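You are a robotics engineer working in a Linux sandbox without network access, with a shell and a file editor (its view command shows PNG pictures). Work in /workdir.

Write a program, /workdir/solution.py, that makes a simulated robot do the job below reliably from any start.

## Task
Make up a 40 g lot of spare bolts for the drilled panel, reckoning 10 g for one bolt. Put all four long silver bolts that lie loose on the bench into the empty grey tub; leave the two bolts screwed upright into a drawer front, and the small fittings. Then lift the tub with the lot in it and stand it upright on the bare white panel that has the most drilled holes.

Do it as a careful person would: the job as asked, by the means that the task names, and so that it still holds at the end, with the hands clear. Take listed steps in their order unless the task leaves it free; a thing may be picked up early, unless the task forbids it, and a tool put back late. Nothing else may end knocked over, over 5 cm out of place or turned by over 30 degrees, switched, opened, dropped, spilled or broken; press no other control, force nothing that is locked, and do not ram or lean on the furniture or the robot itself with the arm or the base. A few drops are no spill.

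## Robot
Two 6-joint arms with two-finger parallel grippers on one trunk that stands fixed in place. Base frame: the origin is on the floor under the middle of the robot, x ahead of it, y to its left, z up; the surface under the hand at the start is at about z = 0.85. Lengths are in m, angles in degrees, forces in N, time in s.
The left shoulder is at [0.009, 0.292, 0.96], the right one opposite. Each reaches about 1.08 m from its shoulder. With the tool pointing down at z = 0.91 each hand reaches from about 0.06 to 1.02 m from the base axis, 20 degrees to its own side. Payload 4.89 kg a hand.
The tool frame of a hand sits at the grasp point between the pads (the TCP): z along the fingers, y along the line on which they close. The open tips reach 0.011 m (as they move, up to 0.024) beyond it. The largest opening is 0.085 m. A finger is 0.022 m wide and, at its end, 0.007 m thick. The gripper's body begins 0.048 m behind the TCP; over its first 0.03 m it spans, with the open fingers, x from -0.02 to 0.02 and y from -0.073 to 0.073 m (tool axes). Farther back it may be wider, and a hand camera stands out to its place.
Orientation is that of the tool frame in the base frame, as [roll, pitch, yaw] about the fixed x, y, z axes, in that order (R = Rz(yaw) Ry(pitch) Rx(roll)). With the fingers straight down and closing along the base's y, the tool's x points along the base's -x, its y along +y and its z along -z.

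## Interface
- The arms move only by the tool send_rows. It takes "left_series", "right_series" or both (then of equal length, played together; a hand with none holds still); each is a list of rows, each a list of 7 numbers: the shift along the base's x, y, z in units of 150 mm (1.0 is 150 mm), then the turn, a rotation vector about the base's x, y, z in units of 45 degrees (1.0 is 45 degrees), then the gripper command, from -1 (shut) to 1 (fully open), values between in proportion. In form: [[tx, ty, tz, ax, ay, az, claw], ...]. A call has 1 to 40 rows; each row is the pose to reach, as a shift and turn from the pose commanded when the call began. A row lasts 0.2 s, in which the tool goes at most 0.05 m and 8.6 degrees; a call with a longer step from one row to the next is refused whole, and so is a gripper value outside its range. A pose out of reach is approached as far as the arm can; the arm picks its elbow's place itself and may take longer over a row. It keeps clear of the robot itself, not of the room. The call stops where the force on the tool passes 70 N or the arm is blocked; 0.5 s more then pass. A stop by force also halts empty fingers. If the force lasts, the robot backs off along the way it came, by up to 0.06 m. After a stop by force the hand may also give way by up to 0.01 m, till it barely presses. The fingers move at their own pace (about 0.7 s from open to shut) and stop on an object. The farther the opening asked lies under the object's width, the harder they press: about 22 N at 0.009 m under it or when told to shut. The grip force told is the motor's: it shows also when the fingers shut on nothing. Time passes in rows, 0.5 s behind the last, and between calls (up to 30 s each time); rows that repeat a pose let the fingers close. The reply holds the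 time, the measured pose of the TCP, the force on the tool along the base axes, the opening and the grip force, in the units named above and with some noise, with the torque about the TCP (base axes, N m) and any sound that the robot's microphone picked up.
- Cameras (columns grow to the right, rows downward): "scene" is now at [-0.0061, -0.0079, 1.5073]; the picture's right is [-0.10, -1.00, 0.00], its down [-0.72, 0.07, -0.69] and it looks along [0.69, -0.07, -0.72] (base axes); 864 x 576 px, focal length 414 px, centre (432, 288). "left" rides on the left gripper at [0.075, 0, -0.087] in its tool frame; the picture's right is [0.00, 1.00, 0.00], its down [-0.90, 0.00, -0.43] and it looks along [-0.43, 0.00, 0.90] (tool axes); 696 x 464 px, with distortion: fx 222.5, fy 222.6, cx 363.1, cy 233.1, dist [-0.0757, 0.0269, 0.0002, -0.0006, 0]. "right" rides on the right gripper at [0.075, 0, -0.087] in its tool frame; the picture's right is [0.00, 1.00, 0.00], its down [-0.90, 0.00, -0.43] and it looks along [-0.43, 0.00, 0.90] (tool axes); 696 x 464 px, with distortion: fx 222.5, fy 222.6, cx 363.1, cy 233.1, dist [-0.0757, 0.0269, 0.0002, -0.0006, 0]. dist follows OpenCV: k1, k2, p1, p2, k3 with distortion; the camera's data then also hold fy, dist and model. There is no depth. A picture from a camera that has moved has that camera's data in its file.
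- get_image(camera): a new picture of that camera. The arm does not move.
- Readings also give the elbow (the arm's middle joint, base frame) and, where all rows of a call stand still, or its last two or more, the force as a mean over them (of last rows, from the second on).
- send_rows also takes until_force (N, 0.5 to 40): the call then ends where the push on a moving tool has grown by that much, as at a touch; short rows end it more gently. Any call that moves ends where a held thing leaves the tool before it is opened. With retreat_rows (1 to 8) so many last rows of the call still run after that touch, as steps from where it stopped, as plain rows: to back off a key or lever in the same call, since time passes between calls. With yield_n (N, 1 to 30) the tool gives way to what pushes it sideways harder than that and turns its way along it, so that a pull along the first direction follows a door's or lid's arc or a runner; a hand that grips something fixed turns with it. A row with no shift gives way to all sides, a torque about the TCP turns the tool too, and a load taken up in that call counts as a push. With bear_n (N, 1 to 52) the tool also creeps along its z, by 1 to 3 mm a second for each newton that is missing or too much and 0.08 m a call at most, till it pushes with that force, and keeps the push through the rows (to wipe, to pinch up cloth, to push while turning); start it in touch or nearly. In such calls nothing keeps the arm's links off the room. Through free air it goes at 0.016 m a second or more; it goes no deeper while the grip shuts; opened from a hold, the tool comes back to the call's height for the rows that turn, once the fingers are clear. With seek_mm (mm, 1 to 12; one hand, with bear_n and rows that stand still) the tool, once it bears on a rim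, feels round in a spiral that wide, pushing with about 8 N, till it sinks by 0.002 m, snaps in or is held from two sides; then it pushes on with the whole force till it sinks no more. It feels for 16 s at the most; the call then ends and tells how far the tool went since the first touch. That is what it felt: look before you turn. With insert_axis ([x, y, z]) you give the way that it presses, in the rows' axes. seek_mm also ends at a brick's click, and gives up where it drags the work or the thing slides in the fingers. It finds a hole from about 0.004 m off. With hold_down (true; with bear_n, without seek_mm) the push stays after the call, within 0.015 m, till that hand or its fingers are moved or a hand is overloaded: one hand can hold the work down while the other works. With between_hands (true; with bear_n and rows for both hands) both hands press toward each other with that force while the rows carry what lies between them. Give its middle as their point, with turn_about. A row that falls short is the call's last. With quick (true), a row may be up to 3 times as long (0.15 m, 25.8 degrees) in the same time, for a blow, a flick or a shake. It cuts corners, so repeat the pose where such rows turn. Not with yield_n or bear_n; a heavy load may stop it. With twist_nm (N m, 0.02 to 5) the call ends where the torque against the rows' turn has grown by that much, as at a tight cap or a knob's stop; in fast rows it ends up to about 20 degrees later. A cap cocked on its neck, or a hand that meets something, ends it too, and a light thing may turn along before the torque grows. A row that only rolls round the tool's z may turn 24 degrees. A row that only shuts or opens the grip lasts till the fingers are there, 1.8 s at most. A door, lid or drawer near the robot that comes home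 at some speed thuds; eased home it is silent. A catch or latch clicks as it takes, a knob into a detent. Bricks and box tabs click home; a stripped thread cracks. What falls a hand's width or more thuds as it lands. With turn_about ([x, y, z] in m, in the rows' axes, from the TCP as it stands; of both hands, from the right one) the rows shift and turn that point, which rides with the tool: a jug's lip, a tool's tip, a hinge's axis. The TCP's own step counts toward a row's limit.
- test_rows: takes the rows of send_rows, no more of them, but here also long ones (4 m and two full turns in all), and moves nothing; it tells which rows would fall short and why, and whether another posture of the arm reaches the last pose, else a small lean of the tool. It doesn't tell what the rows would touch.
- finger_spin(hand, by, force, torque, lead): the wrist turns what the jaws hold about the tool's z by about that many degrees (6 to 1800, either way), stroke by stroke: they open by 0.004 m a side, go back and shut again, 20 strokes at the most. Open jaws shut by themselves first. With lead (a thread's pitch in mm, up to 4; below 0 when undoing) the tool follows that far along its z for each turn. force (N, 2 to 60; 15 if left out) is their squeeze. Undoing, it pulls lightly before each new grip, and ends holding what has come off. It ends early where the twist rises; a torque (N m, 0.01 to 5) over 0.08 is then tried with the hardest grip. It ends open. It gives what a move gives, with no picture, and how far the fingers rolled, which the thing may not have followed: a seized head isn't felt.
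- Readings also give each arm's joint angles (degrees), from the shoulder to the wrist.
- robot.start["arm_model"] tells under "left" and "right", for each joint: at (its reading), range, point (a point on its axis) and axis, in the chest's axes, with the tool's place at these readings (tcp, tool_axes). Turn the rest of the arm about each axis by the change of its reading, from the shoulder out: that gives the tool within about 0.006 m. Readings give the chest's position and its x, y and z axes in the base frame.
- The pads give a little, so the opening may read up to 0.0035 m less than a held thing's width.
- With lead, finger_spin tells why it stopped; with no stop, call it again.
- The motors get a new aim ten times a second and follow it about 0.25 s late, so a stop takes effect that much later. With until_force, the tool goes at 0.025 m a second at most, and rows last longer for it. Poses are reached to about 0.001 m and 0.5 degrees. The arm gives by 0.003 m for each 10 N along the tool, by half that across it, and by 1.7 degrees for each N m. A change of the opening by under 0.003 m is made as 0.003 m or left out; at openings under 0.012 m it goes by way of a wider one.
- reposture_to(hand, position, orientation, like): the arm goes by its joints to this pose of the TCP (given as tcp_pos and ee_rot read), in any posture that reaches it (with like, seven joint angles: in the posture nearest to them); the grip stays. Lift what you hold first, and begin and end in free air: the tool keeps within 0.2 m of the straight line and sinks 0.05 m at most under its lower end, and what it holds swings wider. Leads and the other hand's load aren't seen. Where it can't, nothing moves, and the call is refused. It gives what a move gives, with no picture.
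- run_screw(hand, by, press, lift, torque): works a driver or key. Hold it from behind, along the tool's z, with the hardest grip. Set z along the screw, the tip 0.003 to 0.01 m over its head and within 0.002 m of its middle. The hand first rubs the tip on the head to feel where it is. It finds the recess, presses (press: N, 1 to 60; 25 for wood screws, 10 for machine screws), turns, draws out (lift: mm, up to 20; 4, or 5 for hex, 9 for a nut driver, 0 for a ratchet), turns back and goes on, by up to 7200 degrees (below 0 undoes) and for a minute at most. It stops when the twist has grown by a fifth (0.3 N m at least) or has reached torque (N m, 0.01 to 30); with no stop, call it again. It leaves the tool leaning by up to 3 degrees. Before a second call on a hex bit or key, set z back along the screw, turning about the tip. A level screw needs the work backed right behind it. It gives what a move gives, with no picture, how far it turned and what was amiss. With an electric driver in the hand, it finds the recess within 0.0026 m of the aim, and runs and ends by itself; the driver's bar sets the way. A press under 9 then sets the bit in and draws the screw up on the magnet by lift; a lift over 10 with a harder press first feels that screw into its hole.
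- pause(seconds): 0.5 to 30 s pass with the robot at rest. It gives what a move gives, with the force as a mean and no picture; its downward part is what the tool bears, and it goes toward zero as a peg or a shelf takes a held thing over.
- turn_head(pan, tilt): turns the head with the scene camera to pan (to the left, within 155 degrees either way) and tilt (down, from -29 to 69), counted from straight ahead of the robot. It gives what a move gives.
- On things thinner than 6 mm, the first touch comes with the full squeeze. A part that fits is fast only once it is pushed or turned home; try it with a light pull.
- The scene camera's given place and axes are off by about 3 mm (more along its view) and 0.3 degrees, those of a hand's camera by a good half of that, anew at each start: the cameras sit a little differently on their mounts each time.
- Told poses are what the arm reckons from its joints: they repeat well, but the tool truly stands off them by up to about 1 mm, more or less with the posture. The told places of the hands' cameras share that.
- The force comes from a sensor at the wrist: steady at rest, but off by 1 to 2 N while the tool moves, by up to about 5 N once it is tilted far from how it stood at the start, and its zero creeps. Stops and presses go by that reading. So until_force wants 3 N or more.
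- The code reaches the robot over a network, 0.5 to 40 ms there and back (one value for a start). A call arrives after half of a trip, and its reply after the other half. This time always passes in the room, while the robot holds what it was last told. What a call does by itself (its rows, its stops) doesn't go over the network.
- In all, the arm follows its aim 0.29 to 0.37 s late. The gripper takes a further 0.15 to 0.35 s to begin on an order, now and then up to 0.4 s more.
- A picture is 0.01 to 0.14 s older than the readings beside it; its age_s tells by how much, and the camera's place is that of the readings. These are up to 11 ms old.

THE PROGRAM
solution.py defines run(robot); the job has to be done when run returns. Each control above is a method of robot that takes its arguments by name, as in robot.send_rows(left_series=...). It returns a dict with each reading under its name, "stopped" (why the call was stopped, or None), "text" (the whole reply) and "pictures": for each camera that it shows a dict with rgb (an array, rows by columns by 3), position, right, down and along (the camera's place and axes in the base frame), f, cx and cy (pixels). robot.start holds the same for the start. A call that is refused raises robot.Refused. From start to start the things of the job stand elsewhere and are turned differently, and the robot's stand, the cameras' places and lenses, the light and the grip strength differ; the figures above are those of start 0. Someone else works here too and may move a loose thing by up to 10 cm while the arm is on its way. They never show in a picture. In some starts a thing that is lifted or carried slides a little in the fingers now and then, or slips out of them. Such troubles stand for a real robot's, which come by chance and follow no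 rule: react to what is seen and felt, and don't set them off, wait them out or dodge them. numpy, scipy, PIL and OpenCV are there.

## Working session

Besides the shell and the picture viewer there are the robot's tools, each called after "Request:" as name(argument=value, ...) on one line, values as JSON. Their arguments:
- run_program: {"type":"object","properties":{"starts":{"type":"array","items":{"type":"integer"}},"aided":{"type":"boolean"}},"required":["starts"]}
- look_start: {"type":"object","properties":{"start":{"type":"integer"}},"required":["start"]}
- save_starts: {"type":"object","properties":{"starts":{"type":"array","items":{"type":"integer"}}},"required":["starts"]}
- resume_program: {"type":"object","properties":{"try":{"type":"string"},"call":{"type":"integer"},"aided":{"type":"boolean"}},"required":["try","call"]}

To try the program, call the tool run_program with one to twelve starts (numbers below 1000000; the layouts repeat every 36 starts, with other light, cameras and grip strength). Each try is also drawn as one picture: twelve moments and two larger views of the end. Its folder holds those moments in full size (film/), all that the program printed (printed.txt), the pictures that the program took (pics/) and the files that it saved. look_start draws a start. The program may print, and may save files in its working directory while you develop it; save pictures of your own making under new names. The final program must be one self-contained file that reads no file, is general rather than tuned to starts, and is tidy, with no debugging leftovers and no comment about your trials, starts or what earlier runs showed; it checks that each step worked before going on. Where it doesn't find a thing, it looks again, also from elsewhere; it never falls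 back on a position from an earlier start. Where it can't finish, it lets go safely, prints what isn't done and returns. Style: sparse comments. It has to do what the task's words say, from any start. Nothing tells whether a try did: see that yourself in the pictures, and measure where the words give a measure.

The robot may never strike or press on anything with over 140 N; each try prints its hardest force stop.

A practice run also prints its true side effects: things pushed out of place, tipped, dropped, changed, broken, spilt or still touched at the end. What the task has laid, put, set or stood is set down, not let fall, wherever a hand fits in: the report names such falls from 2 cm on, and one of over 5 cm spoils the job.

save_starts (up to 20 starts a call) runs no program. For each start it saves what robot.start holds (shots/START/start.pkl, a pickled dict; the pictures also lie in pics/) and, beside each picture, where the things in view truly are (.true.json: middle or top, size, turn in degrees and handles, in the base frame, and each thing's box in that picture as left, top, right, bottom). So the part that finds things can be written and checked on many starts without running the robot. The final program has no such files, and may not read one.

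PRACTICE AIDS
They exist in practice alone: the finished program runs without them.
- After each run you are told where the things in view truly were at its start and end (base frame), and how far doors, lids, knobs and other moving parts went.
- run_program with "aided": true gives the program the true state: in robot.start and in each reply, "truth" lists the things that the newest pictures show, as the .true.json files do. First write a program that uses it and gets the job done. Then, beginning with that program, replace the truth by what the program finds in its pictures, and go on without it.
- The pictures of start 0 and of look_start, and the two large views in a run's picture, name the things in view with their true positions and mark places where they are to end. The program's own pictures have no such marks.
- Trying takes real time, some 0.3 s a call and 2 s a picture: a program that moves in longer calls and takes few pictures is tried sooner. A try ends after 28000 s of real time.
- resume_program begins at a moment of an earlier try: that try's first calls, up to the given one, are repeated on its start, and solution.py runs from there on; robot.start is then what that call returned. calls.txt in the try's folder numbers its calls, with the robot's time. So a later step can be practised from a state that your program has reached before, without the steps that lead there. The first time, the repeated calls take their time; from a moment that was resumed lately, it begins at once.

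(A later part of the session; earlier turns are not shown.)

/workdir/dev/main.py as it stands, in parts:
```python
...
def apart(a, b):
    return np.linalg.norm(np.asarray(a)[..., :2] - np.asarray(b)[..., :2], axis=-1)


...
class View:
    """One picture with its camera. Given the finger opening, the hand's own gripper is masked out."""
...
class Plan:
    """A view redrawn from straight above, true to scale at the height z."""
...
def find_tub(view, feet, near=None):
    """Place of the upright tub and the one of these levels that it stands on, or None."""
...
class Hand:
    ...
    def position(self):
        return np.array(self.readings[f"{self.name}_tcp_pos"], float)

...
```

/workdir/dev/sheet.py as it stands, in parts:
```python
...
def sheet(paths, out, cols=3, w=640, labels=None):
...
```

```bash
cd /workdir && sed -n 521,1100p dev/main.py
```

```text
    def angles(self):
        axes = self.rotation.as_matrix()
        yaw = heading(axes[:, 1]) - 90
        return yaw, heading([-axes[2, 2], -axes[:2, 2] @ unit(yaw)])

    @property
    def width(self):
        return self.readings[f"{self.name}_grip_width"]

    @property
    def gripping(self):
        return self.width > self.opening + 0.0025

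    def azimuth(self, position, yaw=0, tilt=0):
        """Direction of the upright plane in which the arm works for this pose."""
        wrist = position[:2] - 0.242 * tool(yaw, tilt)[:2, 2] - self.base[:2]
        return heading(wrist) + self.side * np.degrees(np.arcsin(0.127 / max(np.linalg.norm(wrist), 0.127)))

    def twist(self, position, yaw, tilt):
        return wrap(yaw - self.azimuth(position, yaw, tilt))

    def forearm_end(self, position, yaw, tilt):
        """Where the forearm ends in the arm's plane: outward and upward from the shoulder."""
        outward, along = unit(self.azimuth(position, yaw, tilt)), tool(yaw, tilt)[:, 2]
        wrist, link = position - 0.242 * along - self.base, np.array([-along[2], along[:2] @ outward])
        return np.array([wrist[:2] @ outward, wrist[2]]) - 0.1 * link / np.linalg.norm(link)

    def reaches(self, position, yaw=None, tilt=0):
        yaw = self.azimuth(position) if yaw is None else yaw
        out, up = self.forearm_end(position, yaw, tilt)
        return (out > 0.03 and up > 0.05 and 0.2 < np.hypot(out, up) < 0.805
                and abs(self.twist(position, yaw, tilt)) < 160)

    def send(self, rows, **options):
        """Play rows of shift and turn with the present opening, and return why they were stopped, if they were."""
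        series = [[*map(float, row), 2 * self.opening / OPEN - 1] for row in rows]
        try:
            self.readings.update(self.robot.send_rows(**{f"{self.name}_series": series}, **options))
        except self.robot.Refused as refusal:
            raise Mishap(f"a move was refused ({refusal})") from refusal
        return self.readings["stopped"]

    def move(self, position, yaw=None, tilt=None, opening=None, speed=0.2, touch=None):
        """Go in a straight line. With a touch force, stop at a contact and tell whether there was one."""
        start, (yaw_now, tilt_now) = self.position, self.angles
        yaw, tilt = yaw_now if yaw is None else yaw, tilt_now if tilt is None else tilt
        self.opening = self.opening if opening is None else opening
        first, last = (np.array([*p, self.azimuth(p, y, t) + self.twist(p, y, t), t])
                       for p, y, t in ((start, yaw_now, tilt_now), (position, yaw, tilt)))
        steps = 1 + int(max(np.linalg.norm(position - start) / (0.2 * speed), np.hypot(*(last - first)[3:]) / 8))
        path = np.linspace(first, last, steps + 1)[1:]
        for index in range(0, steps, 20):
            rows = [[*(pose[:3] - self.position) / 0.15,
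                     *(Rotation.from_matrix(tool(*pose[3:])) * self.rotation.inv()).as_rotvec(degrees=True) / 45]
                    for pose in path[index:index + 20]]
            stopped = self.send(rows, **({"until_force": touch} if touch else {}))
            if self.taken and not self.gripping:
                raise Mishap("the load slipped out")
            if stopped and touch:
                return True
            if stopped:
                raise Mishap(stopped)
        if np.linalg.norm(self.position - position) > 0.006:
            raise Mishap("the hand fell short")
        return False

    def set_fingers(self, opening):
        self.opening = opening
        self.send(np.zeros((2, 6)))

    def take(self, opening, narrowest, widest, height):
        """Grip, check by the width that the right thing is held, and lift it to this height."""
        self.set_fingers(opening)
        if not narrowest < self.width < widest:
            raise Mishap("the grip missed")
        self.taken = self.position, self.angles, height
        self.move(at(self.position, height), speed=0.08)

    def let_go(self, opening):
        self.taken = None
        self.set_fingers(opening)

    def withdraw(self):
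        """Put back what is held, open, and rise clear of everything."""
        if self.taken and self.gripping:
            position, angles, height = self.taken
            with suppress(Mishap):
                self.move(at(self.position, height), speed=0.1)
                self.move(at(position, height), *angles, speed=0.1)
                self.move(position - [0, 0, 0.003], touch=4)
        self.let_go(OPEN if self.opening > BOLT_OPENING else max(self.opening, RELEASE_OPENING))
        self.move(at(self.position, max(self.position[2], TRAVEL)), speed=0.1)

    def park(self, aside=False):
        goal = at(self.base[:2] + 0.35 * unit(25 * self.side * aside), 1.2)
        if np.linalg.norm(self.position - goal) > 0.02:
            if self.position[2] < LOOKOUT:
                self.move(at(self.position, LOOKOUT), tilt=0)
            self.move(goal, 0, 0, OPEN)

    def look(self):
        view = View(self.robot.get_image(camera=self.name)["pictures"][self.name], self.width)
        if not self.taken:
            self.camera_offsets.append(view.side_offset(self.width))
        view.position += np.median(self.camera_offsets or [0]) * view.axes[0]
        return view


@dataclass
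class Grasp:
    """A leaning pinch near one end of a bolt, so that the other end hangs low into the tub."""
    hand: Hand
    bolt: Bolt
    turn: float
    tilt: float

    @property
    def yaw(self):
        return self.bolt.angle + self.turn

    def point(self, back=0):
        corner = self.bolt.xy + 0.011 * unit(self.bolt.angle + (180 if self.turn > 90 else 0))
        return at(corner, BENCH) + tool(self.yaw, self.tilt) @ [0.011, 0, -TIP - back]

    def reachable(self):
        low = [self.point(), self.point(STANDOFF)]
        high = [at(point, TRAVEL) for point in low]
        return (all(self.hand.reaches(point, self.yaw, self.tilt) for point in low + high)
                and self.hand.reaches(high[1], self.yaw))

    def clearance(self, tub, foot):
        hand = hand_envelope(BOLT_OPENING) @ tool(self.yaw, self.tilt).T
        points = np.vstack([hand + self.point(back) for back in (0, STANDOFF / 2, STANDOFF)])
        return np.hypot(np.maximum(apart(points, tub) - TUB_R, 0), np.maximum(points[:, 2] - foot - TUB_H, 0)).min()


# ---------------------------------------------------------------- the job

class Job:
    def __init__(self, robot):
        self.robot, readings = robot, dict(robot.start)
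        self.hands = [Hand(robot, readings, name) for name in ("left", "right")]
        self.gaze = readings["head pan, tilt"]
        self.tub, self.foot, self.floor = None, BENCH, None
        self.bench = self.panel = None
        self.bolts, self.failures = [], []
        self.sure = self.likely = 0  # bolts known to be in the tub by two signs, and by one
        self.uncovered = False  # whether the tub has been moved off a bolt that it might hide

    # -- looking

    def head_view(self):
        return View(self.robot.get_image(camera="scene")["pictures"]["scene"])

    def use(self, hand):
        for other in self.hands:
            if other is not hand:
                other.park(aside=True)
        return hand

    def nearest_hand(self, xy):
        return min(self.hands, key=lambda hand: apart(hand.base, xy))

    def within_reach(self, xy):
        return self.bench.includes(xy) and apart(self.nearest_hand(xy).base, xy) < 0.87

    def look_over(self, xy):
        hand = self.use(self.nearest_hand(xy))
        outward, distance = unit(heading(xy - hand.base[:2])), np.clip(apart(xy, hand.base) - 0.03, 0.3, 0.8)
        position = at(hand.base[:2] + distance * outward, LOOKOUT)
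        hand.move(position, hand.azimuth(position), 0, OPEN)
        return hand.look()

    def spot_tub(self, view, anywhere=False):
        """Update the tub's place if this view shows it, and mask it out of the view."""
        close = view.position[2] < BENCH + 0.31
        found = find_tub(view, (BENCH, PANEL_TOP) if close else (self.foot,), None if anywhere else self.tub)
        if found and (self.tub is None or apart(found[0], self.tub) > 0.015
                      or view.grain(found[0], found[1] + TUB_H) < 0.001):
            self.tub, self.foot = found
        if self.tub is not None:
            view.hide_tub(self.tub, self.foot)
        return found is not None

    def spot_panel(self, view, anywhere=False):
        found = find_panel(view, None if anywhere else self.panel)
        if found is None or found.holes < (4 if anywhere else 2):
            return False
        self.panel = found
        return True

    def spot_bolts(self, view, near=None):
        """Update the list of loose bolts, and return those that this view shows."""
        shown = []
        for seen in find_bolts(view, self.within_reach, near):
            known = next((bolt for bolt in self.bolts if apart(bolt.xy, seen.xy) < 0.02), seen)
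            turned = wrap(2 * (seen.angle - known.angle)) / 2
            expected = known is not seen and abs(turned) < 25
            if not expected and seen.doubt > 1.15 - 0.15 * len(self.failures_at(seen.xy)):
                continue
            if known is seen:
                self.bolts.append(seen)
            elif seen.grain < 1.5 * known.grain:
                known.xy, known.angle, known.grain = seen.xy, known.angle + turned, seen.grain
            known.doubt = min(known.doubt, seen.doubt)
            shown.append(known)
        return shown

    def search(self, found, start=None):
        """Look at the bench from the head, then from the hands, till found() holds."""
        for hand in self.hands:
            hand.park()
        for turn in (0, 35, -35):
            if turn:
                self.robot.turn_head(pan=self.gaze[0] + turn, tilt=45)
            view = self.head_view()
            if turn:
                self.robot.turn_head(pan=self.gaze[0], tilt=self.gaze[1])
            tub_shown = self.spot_tub(view, anywhere=True)
            self.spot_panel(view, anywhere=True)
            if not turn:
                self.bench = Bench(view, self.tub, self.panel)
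            elif tub_shown:
                self.bench.extend(Bench(view, self.tub, self.panel))
            self.spot_bolts(view)
            if found():
                return True
        start = 0.65 * unit(self.gaze[0]) if start is None else start
        for xy in self.bench.tour(start):
            view = self.look_over(xy)
            self.spot_tub(view)
            if self.panel is None:
                self.spot_panel(view, anywhere=True)
            self.spot_bolts(view)
            if found():
                return True
        return False

    def centre_over_tub(self, hand, height, twist, tilt=0, ahead=0):
        """Bring the hand over the tub by its own camera, and return the last view."""
        for _ in range(6):
            aim = self.tub
            yaw = hand.azimuth(aim) + twist
            position = at(aim + ahead * unit(yaw), height)
            if not hand.reaches(position, yaw, tilt):
                raise Mishap("the tub is out of reach")
            hand.move(position, yaw, tilt, speed=0.15)
            view = hand.look()
            if self.spot_tub(view):
                if apart(aim, self.tub) < 0.002:
                    return view
            elif not (self.spot_tub(self.head_view(), anywhere=True) and apart(aim, self.tub) > 0.002):
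                hand.move(position, yaw - np.copysign(90, twist), 0)
                if not self.spot_tub(hand.look()):
                    break
        self.tub = None
        raise Mishap("the tub is lost from sight")

    def tub_has_gained(self):
        """Look into the tub, always from the same side, and tell whether its floor has changed."""
        hand = self.use(self.nearest_hand(self.tub))
        hand.opening = OPEN
        view = self.centre_over_tub(hand, TRAVEL + self.foot - BENCH, 80 * hand.side, ahead=0.06)
        before, self.floor = self.floor, tub_floor(view, self.tub, self.foot)
        return before is not None and floor_change(before, self.floor) > 45

    # -- the bolts

    def failures_at(self, xy):
        return [grasp for place, grasp in self.failures if apart(place, xy) < 0.02]

    def set_aside(self, bolt, grasp):
        self.failures.append((bolt.xy, grasp))
        self.bolts.remove(bolt)

    def next_bolt(self):
        """The plainly seen bolt nearest to the tub; a doubtful one only while the lot is known to be short."""
        def plain():
            return [bolt for bolt in self.bolts if bolt.doubt < 0.8]

        if not plain():
            self.search(plain, self.tub)
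        choice = plain() or (self.bolts if self.sure + self.likely < LOT else [])
        return min(choice, key=lambda bolt: apart(bolt.xy, self.tub), default=None)

    def plan_grasp(self, bolt, tub):
        """The best way to take this bolt to a tub at that place, or None."""
        best, choice = np.inf, None
        for hand, end, skew, tilt in product(self.hands, (0, 180), (0, 10, -10, 20, -20), (35, 45, 25)):
            grasp = Grasp(hand, bolt, end + skew, tilt)
            if not (hand.reaches(at(tub, TRAVEL)) and grasp.reachable()):
                continue
            clearance = grasp.clearance(tub, self.foot)
            stretch = max(np.linalg.norm(hand.forearm_end(point, grasp.yaw, lean))
                          for point, lean in ((grasp.point(STANDOFF), tilt), (at(tub, TRAVEL), 0)))
            repeats = sum(max(0, 1 - abs(wrap(old.yaw - grasp.yaw)) / 30 - abs(old.tilt - tilt) / 15)
                          for old in self.failures_at(bolt.xy) if old)
            cost = (abs(tilt - 35) / 10 + abs(skew) / 8 + 100 * max(0, 0.025 - clearance) + 3 * repeats
                    + abs(hand.twist(grasp.point(), grasp.yaw, tilt)) / 200 + 5 * max(0, stretch - 0.65))
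            if clearance > 0.006 and cost < best:
                best, choice = cost, grasp
        return choice

    def inspect(self, bolt):
        """Take a close look at a bolt and at how the tub stands to it; tell whether the bolt is there."""
        grasp = self.plan_grasp(bolt, self.tub)
        if grasp:
            self.use(grasp.hand).move(at(grasp.point(STANDOFF), TRAVEL), grasp.yaw, 0, 0.05)
        view = grasp.hand.look() if grasp else self.look_over(bolt.xy)
        if not self.spot_tub(view) and apart(self.tub, bolt.xy) < 0.26:
            self.spot_tub(self.head_view())
        if bolt in self.spot_bolts(view, bolt.xy):
            return True
        self.set_aside(bolt, grasp)
        return False

    def take_bolt(self, grasp):
        hand, bolt = self.use(grasp.hand), grasp.bolt
        self.failures.append((bolt.xy, grasp))
        above = at(grasp.point(STANDOFF), TRAVEL)
        if apart(hand.position, above) > 0.02:
            hand.move(above, grasp.yaw, 0)
        hand.move(above - [0, 0, 0.02], grasp.yaw, grasp.tilt, BOLT_OPENING)
        if hand.move(grasp.point(STANDOFF), touch=5):
            raise Mishap("something is in the way")
        view = hand.look()
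        self.spot_tub(view)
        if bolt not in self.spot_bolts(view, bolt.xy) or grasp.clearance(self.tub, self.foot) < 0.003:
            raise Mishap("the bolt or the tub has moved")
        if hand.move(grasp.point() + [0, 0, 0.012], grasp.yaw, touch=5):
            raise Mishap("something is in the way")
        hand.move(grasp.point() - [0, 0, 0.005], touch=4)
        if hand.position[2] > grasp.point()[2] + 0.003:
            raise Mishap("the fingers did not get down to the bench")
        hand.move(hand.position + [0, 0, 0.001])
        hand.take(0, 0.004, 0.0085, TRAVEL)
        self.failures.pop()

    def release_in_tub(self, hand):
        twist = np.clip(hand.twist(self.tub, hand.angles[0], 0), -130, 130)
        for _ in range(3):
            self.centre_over_tub(hand, TRAVEL + self.foot - BENCH, twist)
            above, rim = hand.position, self.foot + TUB_H
            hand.move(at(self.tub, rim - RELEASE_DEPTH), touch=4)
            if hand.position[2] < rim + 0.005 and rim_surrounds(hand.look(), self.tub, rim):
                hand.let_go(RELEASE_OPENING)
                self.likely += 1
            hand.move(above, speed=0.1)
            if not hand.taken:
                return
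        raise Mishap("the bolt does not go into the tub")

    def add_bolt(self, bolt):
        if not self.inspect(bolt):
            return
        grasp = self.plan_grasp(bolt, self.tub)
        if grasp:
            self.take_bolt(grasp)
            self.bolts.remove(bolt)
            self.release_in_tub(grasp.hand)
            if self.tub_has_gained():
                self.likely, self.sure = self.likely - 1, self.sure + 1
        elif not self.shift_tub(lambda spot: self.plan_grasp(bolt, spot)):
            self.set_aside(bolt, None)

    # -- the tub

    def carry_height(self):
        return BENCH + TUB_GRIP_HEIGHT + TUB_LIFT

    def plan_carry(self, origin, goals):
        """A hand and a tilt with which the tub gets from there to the best of these goals, or None."""
        for goal, tilt, hand in product(goals, (0, -25), sorted(self.hands, key=lambda h: apart(h.base, goals[0]))):
            if hand.reaches(at(origin, TRAVEL), tilt=tilt) and hand.reaches(at(goal, self.carry_height()), tilt=tilt):
                return hand, tilt
        return None

    def take_tub(self, hand, tilt):
        self.use(hand).opening = OPEN
        self.centre_over_tub(hand, self.foot + 0.14, 0, tilt)
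        if hand.move(at(self.tub, self.foot + TUB_GRIP_HEIGHT), touch=5):
            raise Mishap("a finger met the rim")
        hand.take(TUB_SQUEEZE, 2 * TUB_R - 0.006, 2 * TUB_R + 0.004, self.carry_height())

    def carry_tub(self, hand, xy):
        hand.move(at(xy, self.carry_height()), hand.azimuth(xy), speed=0.1)

    def set_tub_down(self, hand, level):
        if not hand.move(at(hand.position, level + TUB_GRIP_HEIGHT - 0.006), touch=4):
            raise Mishap("there is nothing under the tub")
        self.tub, self.foot = hand.position[:2], level
        hand.let_go(OPEN)
        hand.move(at(self.tub, level + 0.13), speed=0.1)

    def shift_tub(self, suits):
        """Stand the tub on the nearest free spot of the bench that suits, and tell whether there was one."""
        self.search(lambda: True)
        for spot in sorted(self.bench.roomy, key=lambda xy: apart(xy, self.tub)):
            if apart(spot, self.tub) < 0.06 or any(apart(spot, bolt.xy) < 0.11 for bolt in self.bolts):
                continue
            carry = self.plan_carry(self.tub, [spot])
            if carry and suits(spot):
                self.take_tub(*carry)
                self.carry_tub(carry[0], spot)
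                self.set_tub_down(carry[0], BENCH)
                self.tub_has_gained()
                return True
        return False

    def place_tub(self):
        """Carry the tub to the panel, and tell whether it is seen to stand there."""
        view = self.look_over(self.panel.xy)
        self.spot_tub(view)
        self.spot_panel(view)
        carry = self.plan_carry(self.tub, self.panel.spots())
        if carry is None:
            if self.shift_tub(lambda spot: self.plan_carry(spot, self.panel.spots())):
                return False
            raise Unfinished("no arm can bring the tub to the panel")
        hand, tilt = carry
        self.take_tub(hand, tilt)
        for _ in range(4):
            aim = next((xy for xy in self.panel.spots() if hand.reaches(at(xy, self.carry_height()), tilt=tilt)), None)
            if aim is None:
                raise Mishap("the panel is out of reach")
            self.carry_tub(hand, aim)
            for camera in (hand.look, self.head_view):
                view = camera()
                view.hide_tub(aim, BENCH + TUB_LIFT)
                if self.spot_panel(view):
                    break
            else:
                raise Mishap("the panel is lost from sight")
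            if self.panel.bears(aim, TUB_R + 0.012):
                break
        else:
            raise Mishap("the tub does not come to rest over the panel")
        self.set_tub_down(hand, PANEL_TOP)
        hand.move(at(self.tub - 0.03 * unit(hand.angles[0]), 1.03))
        view = hand.look()
        upright = self.spot_tub(view)
        self.spot_panel(view)
        return upright and self.foot == PANEL_TOP and self.panel.bears(self.tub, TUB_R - 0.005)

    # -- the order of work

    def step(self):
        """Do the next thing that is needed, and tell whether the job is done."""
        if self.tub is None and not self.search(lambda: self.tub is not None):
            raise Unfinished("the upright tub is not to be found")
        if self.floor is None:
            self.tub_has_gained()
        if self.sure < LOT:
            if bolt := self.next_bolt():
                self.add_bolt(bolt)
                return False
            if not self.uncovered and self.shift_tub(lambda spot: apart(spot, self.tub) > 0.15):
                self.uncovered = True
                return False
        if self.sure + self.likely < LOT:
            raise Unfinished("no more loose bolts are to be found")
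        if not self.search(lambda: self.panel, self.tub):
            raise Unfinished("the drilled panel is not to be found")
        return self.place_tub()

    def recover(self):
        """Free the hands, look afresh, and see whether a bolt that slipped has landed in the tub."""
        bolt_slipped = any(hand.taken and hand.opening == 0 and not hand.gripping for hand in self.hands)
        for hand in self.hands:
            hand.withdraw()
        self.tub, self.bolts = None, []
        if self.search(lambda: self.tub is not None) and bolt_slipped:
            self.uncovered = False
            self.likely += self.tub_has_gained()

    def do(self):
        trouble = None
        for _ in range(ATTEMPTS):
            try:
                if trouble:
                    self.recover()
                    trouble = None
                if self.step():
                    return
            except Mishap as mishap:
                print(f"Trying again: {mishap}.")
                trouble = mishap
        raise Unfinished("too many attempts failed")

    def clear_hands(self):
        for hand in self.hands:
            with suppress(Mishap):
                if hand.taken or hand.position[2] < TRAVEL - 0.005:
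                    hand.withdraw()
                hand.park()


def run(robot):
    job = Job(robot)
    try:
        job.do()
        print("Done: the tub with the four bolts stands on the drilled panel.")
    except (Unfinished, robot.Refused) as reason:
        print(f"Not done: {reason}. {job.sure} of {LOT} bolts are known to be in the tub, "
              "and the tub is not seen to stand on the drilled panel.")
    finally:
        job.clear_hands()
```

```bash
cd /workdir && sed -i 's/if bolt.doubt < 0.8\]/if bolt.doubt < 0.7]/' dev/main.py && grep -n "bolt.doubt <" dev/main.py && cp dev/main.py solution.py && python -c "import solution" && grep -n -i "open(\|truth\|pickle\|debug" solution.py; md5sum solution.py dev/main.py
```

```text
395:    return [bolt for bolt in bolts if bolt.doubt < 1.8]
799:            return [bolt for bolt in self.bolts if bolt.doubt < 0.7]
d8e66de39688808cffcbb4915d1822ab  solution.py
d8e66de39688808cffcbb4915d1822ab  dev/main.py
```

Request:
run_program(starts=[20,21,22,23,24,25,26,27,28,29], aided=false)

```text
start 20: the program ran to its end; ended at 239 s after 126 calls; force stops 0; side effects: none; picture: runs/016_start20/film.png
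truly, at the start (base frame, m): spare cam bolt middle [0.6, -0.188, 0.853], turned 180.0 degrees; glue tub middle [0.634, -0.009, 0.893], turned 45.0 degrees; spare cam bolt middle [0.588, 0.098, 0.853], turned -80.0 degrees; spare cam bolt middle [0.7, 0.172, 0.853], turned 180.0 degrees; drilled panel middle [0.657, -0.462, 0.857], turned 79.0 degrees
truly, at the end (base frame, m): glue tub middle [0.656, -0.463, 0.908], turned 9.0 degrees; spare cam bolt middle [0.667, -0.464, 0.872], turned -101.0 degrees; spare cam bolt middle [0.644, -0.473, 0.878], turned 57.0 degrees; drilled panel middle [0.657, -0.462, 0.857], turned 79.0 degrees
truly, parts that move: right bench drawer slides from 0 (shut) to 380 (open) mm: 0 at the start, 0 to 0 on the way, 0 at the end; side panel runner roller turns from 0 (shut) to 360 (open) degrees: 0 at the start, 0 to 0 on the way, 0 at the end; screwdriver bit turns from 0 (shut) to 360 (open) degrees: 0 at the start, 0 to 0 on the way, 0 at the end; clutch collar turns from 0 (shut) to 315 (open) degrees: 315 at the start, 315 to 315 on the way, 315 at the end
Done: the tub with the four bolts stands on the drilled panel.

start 21: the program ran to its end; ended at 234 s after 120 calls; force stops 0; side effects: none; picture: runs/016_start21/film.png
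truly, at the start (base frame, m): spare cam bolt middle [0.6, -0.188, 0.853], turned 180.0 degrees; glue tub middle [0.683, -0.1, 0.893], turned -148.0 degrees; spare cam bolt middle [0.692, -0.271, 0.853], turned -140.0 degrees; spare cam bolt middle [0.588, 0.098, 0.853], turned -80.0 degrees; spare cam bolt middle [0.7, 0.172, 0.853], turned 180.0 degrees; drilled panel middle [0.766, -0.491, 0.857], turned 131.0 degrees
truly, at the end (base frame, m): spare cam bolt middle [0.763, -0.502, 0.872], turned 118.0 degrees; glue tub middle [0.765, -0.489, 0.908], turned 180.0 degrees; spare cam bolt middle [0.787, -0.489, 0.872], turned -178.0 degrees; spare cam bolt middle [0.779, -0.479, 0.876], turned 62.0 degrees; spare cam bolt middle [0.751, -0.491, 0.872], turned -50.0 degrees; drilled panel middle [0.766, -0.491, 0.857], turned 131.0 degrees
truly, parts that move: right bench drawer slides from 0 (shut) to 380 (open) mm: 0 at the start, 0 to 0 on the way, 0 at the end; side panel runner roller turns from 0 (shut) to 360 (open) degrees: 0 at the start, 0 to 0 on the way, 0 at the end
Done: the tub with the four bolts stands on the drilled panel.

start 22: the program ran to its end; ended at 290 s after 150 calls; force stops 0; side effects: none; picture: runs/016_start22/film.png
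truly, at the start (base frame, m): spare cam bolt middle [0.6, -0.188, 0.853], turned -180.0 degrees; glue tub middle [0.597, -0.056, 0.893], turned 83.0 degrees; spare cam bolt middle [0.588, 0.098, 0.853], turned -80.0 degrees; spare cam bolt middle [0.7, 0.172, 0.853], turned -180.0 degrees; drilled panel middle [0.714, -0.498, 0.857], turned 92.0 degrees
truly, at the end (base frame, m): glue tub middle [0.712, -0.497, 0.908], turned 42.0 degrees; spare cam bolt middle [0.721, -0.509, 0.877], turned 139.0 degrees; spare cam bolt middle [0.713, -0.494, 0.877], turned 161.0 degrees; drilled panel middle [0.714, -0.498, 0.857], turned 92.0 degrees
truly, parts that move: right bench drawer slides from 0 (shut) to 380 (open) mm: 0 at the start, 0 to 0 on the way, 0 at the end; side panel runner roller turns from 0 (shut) to 360 (open) degrees: 0 at the start, 0 to 0 on the way, 0 at the end; screwdriver bit turns from 0 (shut) to 360 (open) degrees: 0 at the start, 0 to 0 on the way, 0 at the end; clutch collar turns from 0 (shut) to 315 (open) degrees: 315 at the start, 315 to 315 on the way, 315 at the end; screwdriver trigger slides from 0 (shut) to 7 (open) mm: -0 at the start, -0 to -0 on the way, -0 at the end
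Done: the tub with the four bolts stands on the drilled panel.

start 23: the program ran to its end; ended at 215 s after 119 calls; force stops 0; side effects: none; picture: runs/016_start23/film.png
truly, at the start (base frame, m): spare cam bolt middle [0.6, -0.138, 0.853], turned 180.0 degrees; glue tub middle [0.696, 0.072, 0.893], turned 179.0 degrees; spare cam bolt middle [0.692, -0.221, 0.853], turned -140.0 degrees; spare cam bolt middle [0.588, 0.148, 0.853], turned -80.0 degrees; spare cam bolt middle [0.7, 0.222, 0.853], turned 180.0 degrees; drilled panel middle [0.792, -0.333, 0.857], turned -8.0 degrees; side panel runner roller middle [0.818, 0.214, 0.868], turned to 0.0 degrees (shut 0.0, open 360.0)
truly, at the end (base frame, m): spare cam bolt middle [0.779, -0.322, 0.872], turned -55.0 degrees; glue tub middle [0.794, -0.331, 0.908], turned 151.0 degrees; spare cam bolt middle [0.806, -0.311, 0.872], turned -121.0 degrees; spare cam bolt middle [0.804, -0.328, 0.872], turned -85.0 degrees; spare cam bolt middle [0.801, -0.349, 0.872], turned 127.0 degrees; drilled panel middle [0.792, -0.333, 0.857], turned -8.0 degrees
truly, parts that move: side panel runner roller turns from 0 (shut) to 360 (open) degrees: 0 at the start, 0 to 0 on the way, 0 at the end; right bench drawer slides from 0 (shut) to 380 (open) mm: 0 at the start, 0 to 0 on the way, 0 at the end; screwdriver bit turns from 0 (shut) to 360 (open) degrees: 0 at the start, 0 to 0 on the way, 0 at the end; clutch collar turns from 0 (shut) to 315 (open) degrees: 315 at the start, 315 to 315 on the way, 315 at the end
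Done: the tub with the four bolts stands on the drilled panel.

start 24: the program ran to its end; ended at 212 s after 125 calls; force stops 0; side effects: none; picture: runs/016_start24/film.png
truly, at the start (base frame, m): spare cam bolt middle [0.327, -0.593, 0.853], turned 135.0 degrees; glue tub middle [0.431, -0.629, 0.893], turned -127.0 degrees; spare cam bolt middle [0.333, -0.716, 0.853], turned 175.0 degrees; spare cam bolt middle [0.52, -0.382, 0.853], turned -125.0 degrees; spare cam bolt middle [0.652, -0.409, 0.853], turned 135.0 degrees; drilled panel middle [0.178, -0.788, 0.857], turned -73.0 degrees
truly, at the end (base frame, m): spare cam bolt middle [0.168, -0.784, 0.872], turned 98.0 degrees; glue tub middle [0.177, -0.786, 0.908], turned -172.0 degrees; spare cam bolt middle [0.164, -0.791, 0.877], turned 40.0 degrees; spare cam bolt middle [0.18, -0.798, 0.875], turned 166.0 degrees; spare cam bolt middle [0.194, -0.802, 0.874], turned 124.0 degrees; drilled panel middle [0.178, -0.788, 0.857], turned -73.0 degrees
truly, parts that move: right bench drawer slides from 0 (shut) to 380 (open) mm: 0 at the start, 0 to 0 on the way, 0 at the end; side panel runner roller turns from 0 (shut) to 360 (open) degrees: 0 at the start, 0 to 0 on the way, 0 at the end; screwdriver bit turns from 0 (shut) to 360 (open) degrees: 0 at the start, 0 to 0 on the way, 0 at the end; clutch collar turns from 0 (shut) to 315 (open) degrees: 315 at the start, 315 to 315 on the way, 315 at the end
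Done: the tub with the four bolts stands on the drilled panel.

start 25: the program ran to its end; ended at 208 s after 120 calls; force stops 0; side effects: none; picture: runs/016_start25/film.png
truly, at the start (base frame, m): spare cam bolt middle [0.6, -0.138, 0.853], turned -180.0 degrees; glue tub middle [0.701, -0.07, 0.893], turned -173.0 degrees; spare cam bolt middle [0.692, -0.221, 0.853], turned -140.0 degrees; spare cam bolt middle [0.588, 0.148, 0.853], turned -80.0 degrees; spare cam bolt middle [0.7, 0.222, 0.853], turned -180.0 degrees; drilled panel middle [0.626, -0.458, 0.857], turned -8.0 degrees; side panel runner roller middle [0.818, 0.214, 0.868], turned to 0.0 degrees (shut 0.0, open 360.0); drawer runner middle [0.821, 0.35, 0.867], turned -91.0 degrees
truly, at the end (base frame, m): glue tub middle [0.628, -0.458, 0.908], turned 150.0 degrees; spare cam bolt middle [0.64, -0.47, 0.872], turned 160.0 degrees; spare cam bolt middle [0.622, -0.447, 0.878], turned -54.0 degrees; drilled panel middle [0.626, -0.458, 0.857], turned -8.0 degrees
truly, parts that move: side panel runner roller turns from 0 (shut) to 360 (open) degrees: 0 at the start, 0 to 0 on the way, 0 at the end; right bench drawer slides from 0 (shut) to 380 (open) mm: 0 at the start, 0 to 0 on the way, 0 at the end
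Done: the tub with the four bolts stands on the drilled panel.

start 26: the program ran to its end; ended at 234 s after 128 calls; force stops 0; side effects: none; picture: runs/016_start26/film.png
truly, at the start (base frame, m): spare cam bolt middle [0.522, 0.397, 0.853], turned -135.0 degrees; glue tub middle [0.409, 0.668, 0.893], turned 177.0 degrees; spare cam bolt middle [0.646, 0.404, 0.853], turned -95.0 degrees; spare cam bolt middle [0.311, 0.591, 0.853], turned -35.0 degrees; spare cam bolt middle [0.338, 0.723, 0.853], turned -135.0 degrees; drilled panel middle [0.86, 0.309, 0.857], turned 6.0 degrees; drawer knob middle [0.602, 0.694, 0.871], turned -44.0 degrees; inspection sticker middle [0.642, 0.592, 0.862], turned -38.0 degrees; plain drawer front middle [0.602, 0.694, 0.856], turned -44.0 degrees; side panel runner roller middle [0.426, 0.801, 0.868], turned to 0.0 degrees (shut 0.0, open 360.0); wooden dowel middle [0.694, 0.801, 0.858], turned 67.0 degrees; cam lock middle [0.776, 0.721, 0.859], turned 8.0 degrees; wooden dowel middle [0.705, 0.806, 0.858], turned 70.0 degrees; amber-label battery middle [0.614, 0.873, 0.882], turned -125.0 degrees
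truly, at the end (base frame, m): glue tub middle [0.859, 0.307, 0.908], turned 126.0 degrees; spare cam bolt middle [0.864, 0.295, 0.877], turned 53.0 degrees; spare cam bolt middle [0.856, 0.316, 0.876], turned -116.0 degrees; spare cam bolt middle [0.866, 0.311, 0.872], turned 171.0 degrees; drilled panel middle [0.86, 0.309, 0.857], turned 6.0 degrees; inspection sticker middle [0.642, 0.592, 0.862], turned -38.0 degrees
truly, parts that move: side panel runner roller turns from 0 (shut) to 360 (open) degrees: 0 at the start, 0 to 0 on the way, 0 at the end; right bench drawer slides from 0 (shut) to 380 (open) mm: 0 at the start, 0 to 0 on the way, 0 at the end; screwdriver bit turns from 0 (shut) to 360 (open) degrees: 0 at the start, 0 to 0 on the way, 0 at the end; clutch collar turns from 0 (shut) to 315 (open) degrees: 315 at the start, 315 to 315 on the way, 315 at the end
Done: the tub with the four bolts stands on the drilled panel.

start 27: the program ran to its end; ended at 193 s after 107 calls; force stops 0; side effects: none; picture: runs/016_start27/film.png
truly, at the start (base frame, m): spare cam bolt middle [0.362, -0.557, 0.853], turned 135.0 degrees; glue tub middle [0.482, -0.533, 0.893], turned -144.0 degrees; spare cam bolt middle [0.369, -0.681, 0.853], turned 175.0 degrees; spare cam bolt middle [0.556, -0.347, 0.853], turned -125.0 degrees; spare cam bolt middle [0.687, -0.373, 0.853], turned 135.0 degrees; drilled panel middle [0.359, -0.867, 0.857], turned 145.0 degrees; inspection sticker middle [0.557, -0.678, 0.862], turned -128.0 degrees
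truly, at the end (base frame, m): spare cam bolt middle [0.351, -0.866, 0.872], turned -99.0 degrees; glue tub middle [0.358, -0.868, 0.908], turned 179.0 degrees; spare cam bolt middle [0.367, -0.865, 0.877], turned 148.0 degrees; spare cam bolt middle [0.355, -0.876, 0.876], turned 156.0 degrees; spare cam bolt middle [0.355, -0.875, 0.882], turned 125.0 degrees; drilled panel middle [0.359, -0.867, 0.857], turned 145.0 degrees
truly, parts that move: right bench drawer slides from 0 (shut) to 380 (open) mm: 0 at the start, 0 to 0 on the way, 0 at the end; side panel runner roller turns from 0 (shut) to 360 (open) degrees: 0 at the start, 0 to 0 on the way, 0 at the end; screwdriver bit turns from 0 (shut) to 360 (open) degrees: 0 at the start, 0 to 0 on the way, 0 at the end; clutch collar turns from 0 (shut) to 315 (open) degrees: 315 at the start, 315 to 315 on the way, 315 at the end
Done: the tub with the four bolts stands on the drilled panel.

start 28: the program ran to its end; ended at 554 s after 269 calls; force stops 0; side effects: none; picture: runs/016_start28/film.png
truly, at the start (base frame, m): spare cam bolt middle [0.6, -0.138, 0.853], turned 180.0 degrees; glue tub middle [0.626, 0.225, 0.893], turned -50.0 degrees; spare cam bolt middle [0.692, -0.221, 0.853], turned -140.0 degrees; spare cam bolt middle [0.588, 0.148, 0.853], turned -80.0 degrees; spare cam bolt middle [0.7, 0.222, 0.853], turned 180.0 degrees; drilled panel middle [0.859, -0.334, 0.857], turned -71.0 degrees
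truly, at the end (base frame, m): glue tub middle [0.856, -0.333, 0.908], turned -94.0 degrees; drilled panel middle [0.859, -0.334, 0.857], turned -71.0 degrees
truly, parts that move: side panel runner roller turns from 0 (shut) to 360 (open) degrees: 0 at the start, 0 to 0 on the way, 0 at the end; right bench drawer slides from 0 (shut) to 380 (open) mm: 0 at the start, 0 to 0 on the way, 0 at the end; screwdriver bit turns from 0 (shut) to 360 (open) degrees: 0 at the start, 0 to 0 on the way, 0 at the end; clutch collar turns from 0 (shut) to 315 (open) degrees: 315 at the start, 315 to 315 on the way, 315 at the end; screwdriver trigger slides from 0 (shut) to 7 (open) mm: -0 at the start, -0 to -0 on the way, -0 at the end; left bench drawer slides from 0 (shut) to 380 (open) mm: 0 at the start, 0 to 0 on the way, 0 at the end; direction switch slides from 0 (shut) to 12 (open) mm: 0 at the start, 0 to 0 on the way, 0 at the end; drawer box right wheel turns from 0 (shut) to 360 (open) degrees: 0 at the start, 0 to 0 on the way, 0 at the end
Trying again: the hand fell short.
Trying again: the hand fell short.
Done: the tub with the four bolts stands on the drilled panel.

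start 29: the program ran to its end; ended at 216 s after 123 calls; force stops 0; side effects: none; picture: runs/016_start29/film.png
truly, at the start (base frame, m): spare cam bolt middle [0.397, -0.522, 0.853], turned 135.0 degrees; glue tub middle [0.571, -0.384, 0.893], turned -129.0 degrees; spare cam bolt middle [0.404, -0.646, 0.853], turned 175.0 degrees; spare cam bolt middle [0.591, -0.311, 0.853], turned -125.0 degrees; spare cam bolt middle [0.723, -0.338, 0.853], turned 135.0 degrees; drilled panel middle [0.308, -0.827, 0.857], turned 67.0 degrees; inspection sticker middle [0.592, -0.642, 0.862], turned -128.0 degrees; drawer knob middle [0.694, -0.602, 0.871], turned -134.0 degrees; plain drawer front middle [0.694, -0.602, 0.856], turned -134.0 degrees
truly, at the end (base frame, m): spare cam bolt middle [0.317, -0.822, 0.877], turned -113.0 degrees; glue tub middle [0.309, -0.825, 0.908], turned 167.0 degrees; spare cam bolt middle [0.295, -0.806, 0.872], turned 122.0 degrees; drilled panel middle [0.308, -0.827, 0.857], turned 67.0 degrees; inspection sticker middle [0.592, -0.642, 0.862], turned -128.0 degrees
truly, parts that move: side panel runner roller turns from 0 (shut) to 360 (open) degrees: 0 at the start, 0 to 0 on the way, 0 at the end; right bench drawer slides from 0 (shut) to 380 (open) mm: 0 at the start, 0 to 0 on the way, 0 at the end; screwdriver bit turns from 0 (shut) to 360 (open) degrees: 0 at the start, 0 to 0 on the way, 0 at the end; clutch collar turns from 0 (shut) to 315 (open) degrees: 315 at the start, 315 to 315 on the way, 315 at the end
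Done: the tub with the four bolts stands on the drilled panel.
```

```bash
cd /workdir && cat dev/endsheet.py; cat dev/sheet.py; ls runs/016_start28 runs/016_start28/pics | head -150; cat runs/016_start28/printed.txt
```

```text
import sys,glob; sys.path.insert(0,'dev')
from data import *; from sheet import *
ims=[];lab=[]
for d in sorted(glob.glob(sys.argv[1]),key=lambda s:int(s.split('start')[1])):
    ps=[p for p in sorted(glob.glob(d+'/pics/*.png')) if 'scene' not in p]
    # last peek into the tub (camera nearest above the tub with open fingers) and last picture
    L=pickle.load(open(d+'/log.pkl','rb'))['log'] if os.path.exists(d+'/log.pkl') else None
    ps=[p for p in ps if not os.path.basename(p).startswith('000')]
    ims.append(cv2.imread(ps[-5])[20:240,250:470]); ims.append(cv2.imread(ps[-1])[0:330,150:560]); lab+=[d.split('_')[1],'']
sheet(ims,'dev/s1.png',cols=6,w=300,labels=lab)
import sys, cv2, numpy as np
def sheet(paths, out, cols=3, w=640, labels=None):
    ims=[]
    for i,p in enumerate(paths):
        im=cv2.imread(p) if isinstance(p,str) else p
        im=cv2.resize(im,(w,int(im.shape[0]*w/im.shape[1])),interpolation=cv2.INTER_AREA)
        cv2.putText(im,labels[i] if labels else str(i),(5,20),0,0.6,(0,255,255),2)
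        ims.append(im)
    h=max(i.shape[0] for i in ims)
    ims=[np.pad(i,((0,h-i.shape[0]),(0,0),(0,0))) for i in ims]
    while len(ims)%cols: ims.append(np.zeros_like(ims[0]))
    cv2.imwrite(out,np.vstack([np.hstack(ims[i:i+cols]) for i in range(0,len(ims),cols)]))
runs/016_start28:
calls.txt
film
film.png
pics
printed.txt
solution.py

runs/016_start28/pics:
000_left.json
000_left.png
000_right.json
000_right.png
000_scene.json
000_scene.png
003_scene.json
003_scene.png
007_left.json
007_left.png
009_left.json
009_left.png
013_left.json
013_left.png
017_left.json
017_left.png
026_left.json
026_left.png
029_left.json
029_left.png
035_left.json
035_left.png
038_left.json
038_left.png
042_left.json
042_left.png
051_left.json
051_left.png
053_left.json
053_left.png
058_left.json
058_left.png
064_right.json
064_right.png
068_right.json
068_right.png
077_right.json
077_right.png
079_right.json
079_right.png
098_scene.json
098_scene.png
099_scene.json
099_scene.png
101_scene.json
101_scene.png
104_scene.json
104_scene.png
109_left.json
109_left.png
111_left.json
111_left.png
113_left.json
113_left.png
116_left.json
116_left.png
118_left.json
118_left.png
122_left.json
122_left.png
130_left.json
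130_left.png
132_left.json
132_left.png
137_left.json
137_left.png
141_scene.json
141_scene.png
143_scene.json
143_scene.png
146_scene.json
146_scene.png
150_left.json
150_left.png
153_left.json
153_left.png
155_left.json
155_left.png
157_left.json
157_left.png
159_left.json
159_left.png
162_left.json
162_left.png
164_left.json
164_left.png
166_left.json
166_left.png
171_right.json
171_right.png
173_right.json
173_right.png
177_left.json
177_left.png
181_right.json
181_right.png
183_right.json
183_right.png
188_left.json
188_left.png
190_left.json
190_left.png
193_right.json
193_right.png
195_right.json
195_right.png
200_scene.json
200_scene.png
203_left.json
203_left.png
213_left.json
213_left.png
217_scene.json
217_scene.png
219_scene.json
219_scene.png
222_scene.json
222_scene.png
226_left.json
226_left.png
228_left.json
228_left.png
230_left.json
230_left.png
235_right.json
235_right.png
237_right.json
237_right.png
241_left.json
241_left.png
245_right.json
245_right.png
247_right.json
247_right.png
250_left.json
250_left.png
252_left.json
252_left.png
255_right.json
255_right.png
258_right.json
Trying again: the hand fell short.
Trying again: the hand fell short.
Done: the tub with the four bolts stands on the drilled panel.
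```

View /workdir/runs/016_start28/film.png

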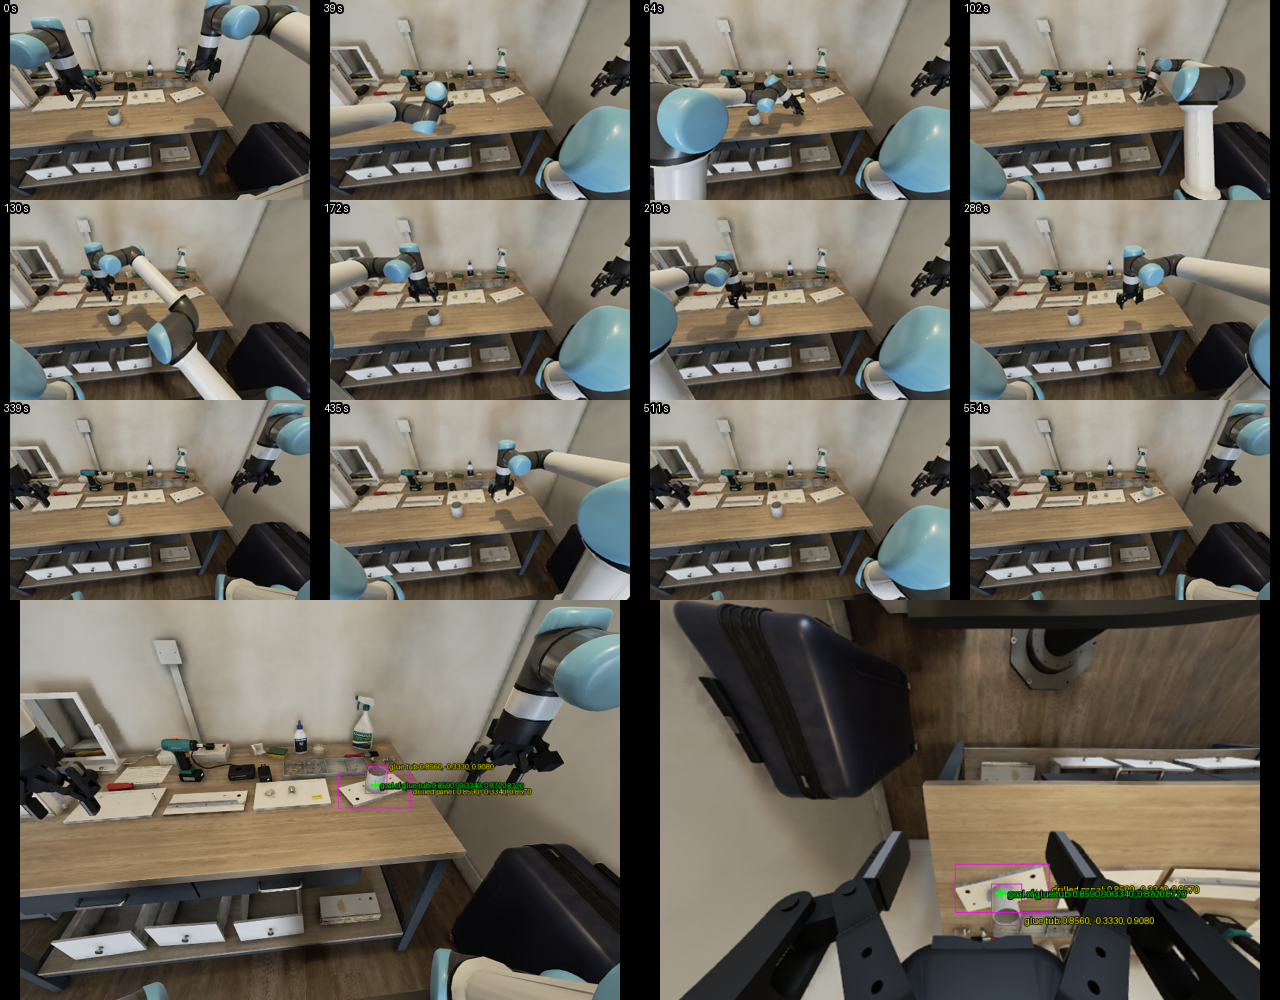

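```bash
cd /workdir && sed -n 70,150p runs/016_start28/calls.txt | cut -c1-220; echo ...; sed -n 196,225p runs/016_start28/calls.txt | cut -c1-220; cat runs/016_start28/pics/079_right.json | head -40
```

```text
70 131.2 s send_rows
71 132.1 s send_rows
72 133.2 s send_rows
73 134.1 s send_rows
74 135.1 s send_rows
75 136.0 s send_rows
76 137.0 s send_rows
77 141.5 s send_rows
78 141.6 s get_image
79 147.2 s get_image
80 153.3 s turn_head
81 153.3 s get_image
82 154.8 s turn_head
83 161.3 s turn_head
84 161.3 s get_image
85 162.8 s turn_head
86 169.3 s send_rows
87 171.6 s send_rows
88 171.6 s get_image
89 174.6 s send_rows
90 174.6 s get_image
91 178.4 s send_rows
92 178.5 s get_image
93 183.0 s send_rows
94 183.0 s get_image
95 187.9 s send_rows
96 188.0 s get_image
97 190.8 s send_rows
98 194.2 s send_rows
99 194.2 s get_image
100 198.3 s send_rows
101 199.8 s send_rows
102 200.6 s send_rows
103 202.3 s send_rows
104 204.8 s send_rows
105 206.7 s send_rows
106 206.7 s get_image
107 211.4 s send_rows
108 211.4 s get_image
109 213.1 s send_rows
110 214.8 s send_rows
111 219.5 s send_rows
112 219.5 s get_image
113 220.9 s send_rows
114 223.6 s send_rows
115 225.1 s send_rows
116 225.1 s get_image
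117 231.5 s turn_head
118 231.5 s get_image
119 233.0 s turn_head
120 239.7 s turn_head
121 239.7 s get_image
122 241.2 s turn_head
123 247.8 s send_rows
124 250.9 s send_rows
125 251.0 s get_image
126 254.7 s send_rows
127 254.7 s get_image
128 257.6 s send_rows
129 257.6 s get_image
130 261.2 s send_rows
131 261.2 s get_image
132 265.5 s send_rows
133 265.5 s get_image
134 268.4 s send_rows
135 268.4 s get_image
136 273.5 s send_rows
137 273.5 s get_image
138 276.6 s send_rows
139 276.6 s get_image
140 279.4 s send_rows
141 282.2 s send_rows
142 285.8 s send_rows
143 285.8 s get_image
144 290.1 s send_rows
145 290.1 s get_image
146 291.9 s send_rows
147 296.3 s send_rows
148 298.5 s send_rows
149 298.5 s get_image
150 302.0 s send_rows
...
196 403.0 s get_image
197 406.0 s send_rows
198 406.0 s get_image
199 407.7 s send_rows
200 411.0 s send_rows
201 414.6 s send_rows
202 414.7 s get_image
203 418.4 s send_rows
204 418.4 s get_image
205 421.2 s send_rows
206 424.7 s send_rows
207 427.6 s send_rows
208 427.6 s get_image
209 431.8 s send_rows
210 435.0 s send_rows
211 435.1 s get_image
212 438.4 s send_rows
213 438.4 s get_image
214 443.6 s send_rows
215 446.5 s send_rows
216 446.5 s get_image
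217 449.9 s send_rows
218 450.0 s get_image
219 453.1 s send_rows
220 456.8 s send_rows
221 456.8 s get_image
222 459.4 s send_rows
223 459.4 s get_image
224 462.1 s send_rows
225 462.1 s get_image
{"position": [0.5797, 0.284, 1.0041], "right": [0.7779, 0.6284, 0.0001], "down": [0.567, -0.7019, 0.431], "along": [0.2709, -0.3352, -0.9024], "f": 222.5, "cx": 363.1, "cy": 233.1, "fy": 222.6, "dist": [-0.0757, 0.0269, 0.0002, -0.0006, 0], "model": "radial", "age_s": 0.07}
```

```bash
cd /workdir && cat > dev/verify.py <<'EOF'
import sys,glob,json,os; sys.path.insert(0,'dev'); sys.path.insert(0,'.')
import numpy as np, cv2
from sheet import sheet
import main as M
def load(p):
    j=json.load(open(p[:-4]+'.json')); j['rgb']=cv2.imread(p)[...,::-1]; return j
ims=[];lab=[]
for d in sorted(glob.glob(sys.argv[1]),key=lambda s:int(s.split('start')[1])):
    ps=[p for p in sorted(glob.glob(d+'/pics/*.png')) if 'scene' not in p and not os.path.basename(p).startswith('000')]
    got=[]
    for p in ps[::-1]:
        j=load(p)
        try: v=M.View(j)
        except Exception as e: continue
        if v.position[2]>1.16: continue
        f=M.find_tub(v,(M.BENCH,M.PANEL_TOP))
        if f and M.apart(f[0],v.position)<0.06:
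            pl=M.Plan(v,f[0],0.05,f[1]+0.008,0.00033)
            im=np.clip(pl.rgb,0,255)[...,::-1]
            core=im[100:200,100:200]; im=np.clip(im*(150/np.percentile(core,90)),0,255).astype(np.uint8)
            got.append((im,os.path.basename(p)[:-4]))
            if len(got)==2: break
    for im,n in got[::-1]:
        ims.append(np.ascontiguousarray(im)); lab.append(d.split('_start')[1]+' '+n)
sheet(ims,'dev/s1.png',cols=int(sys.argv[2]) if len(sys.argv)>2 else 4,w=300,labels=lab)
EOF
python dev/verify.py 'runs/016_start*' 4
```

```text
(no output)
```

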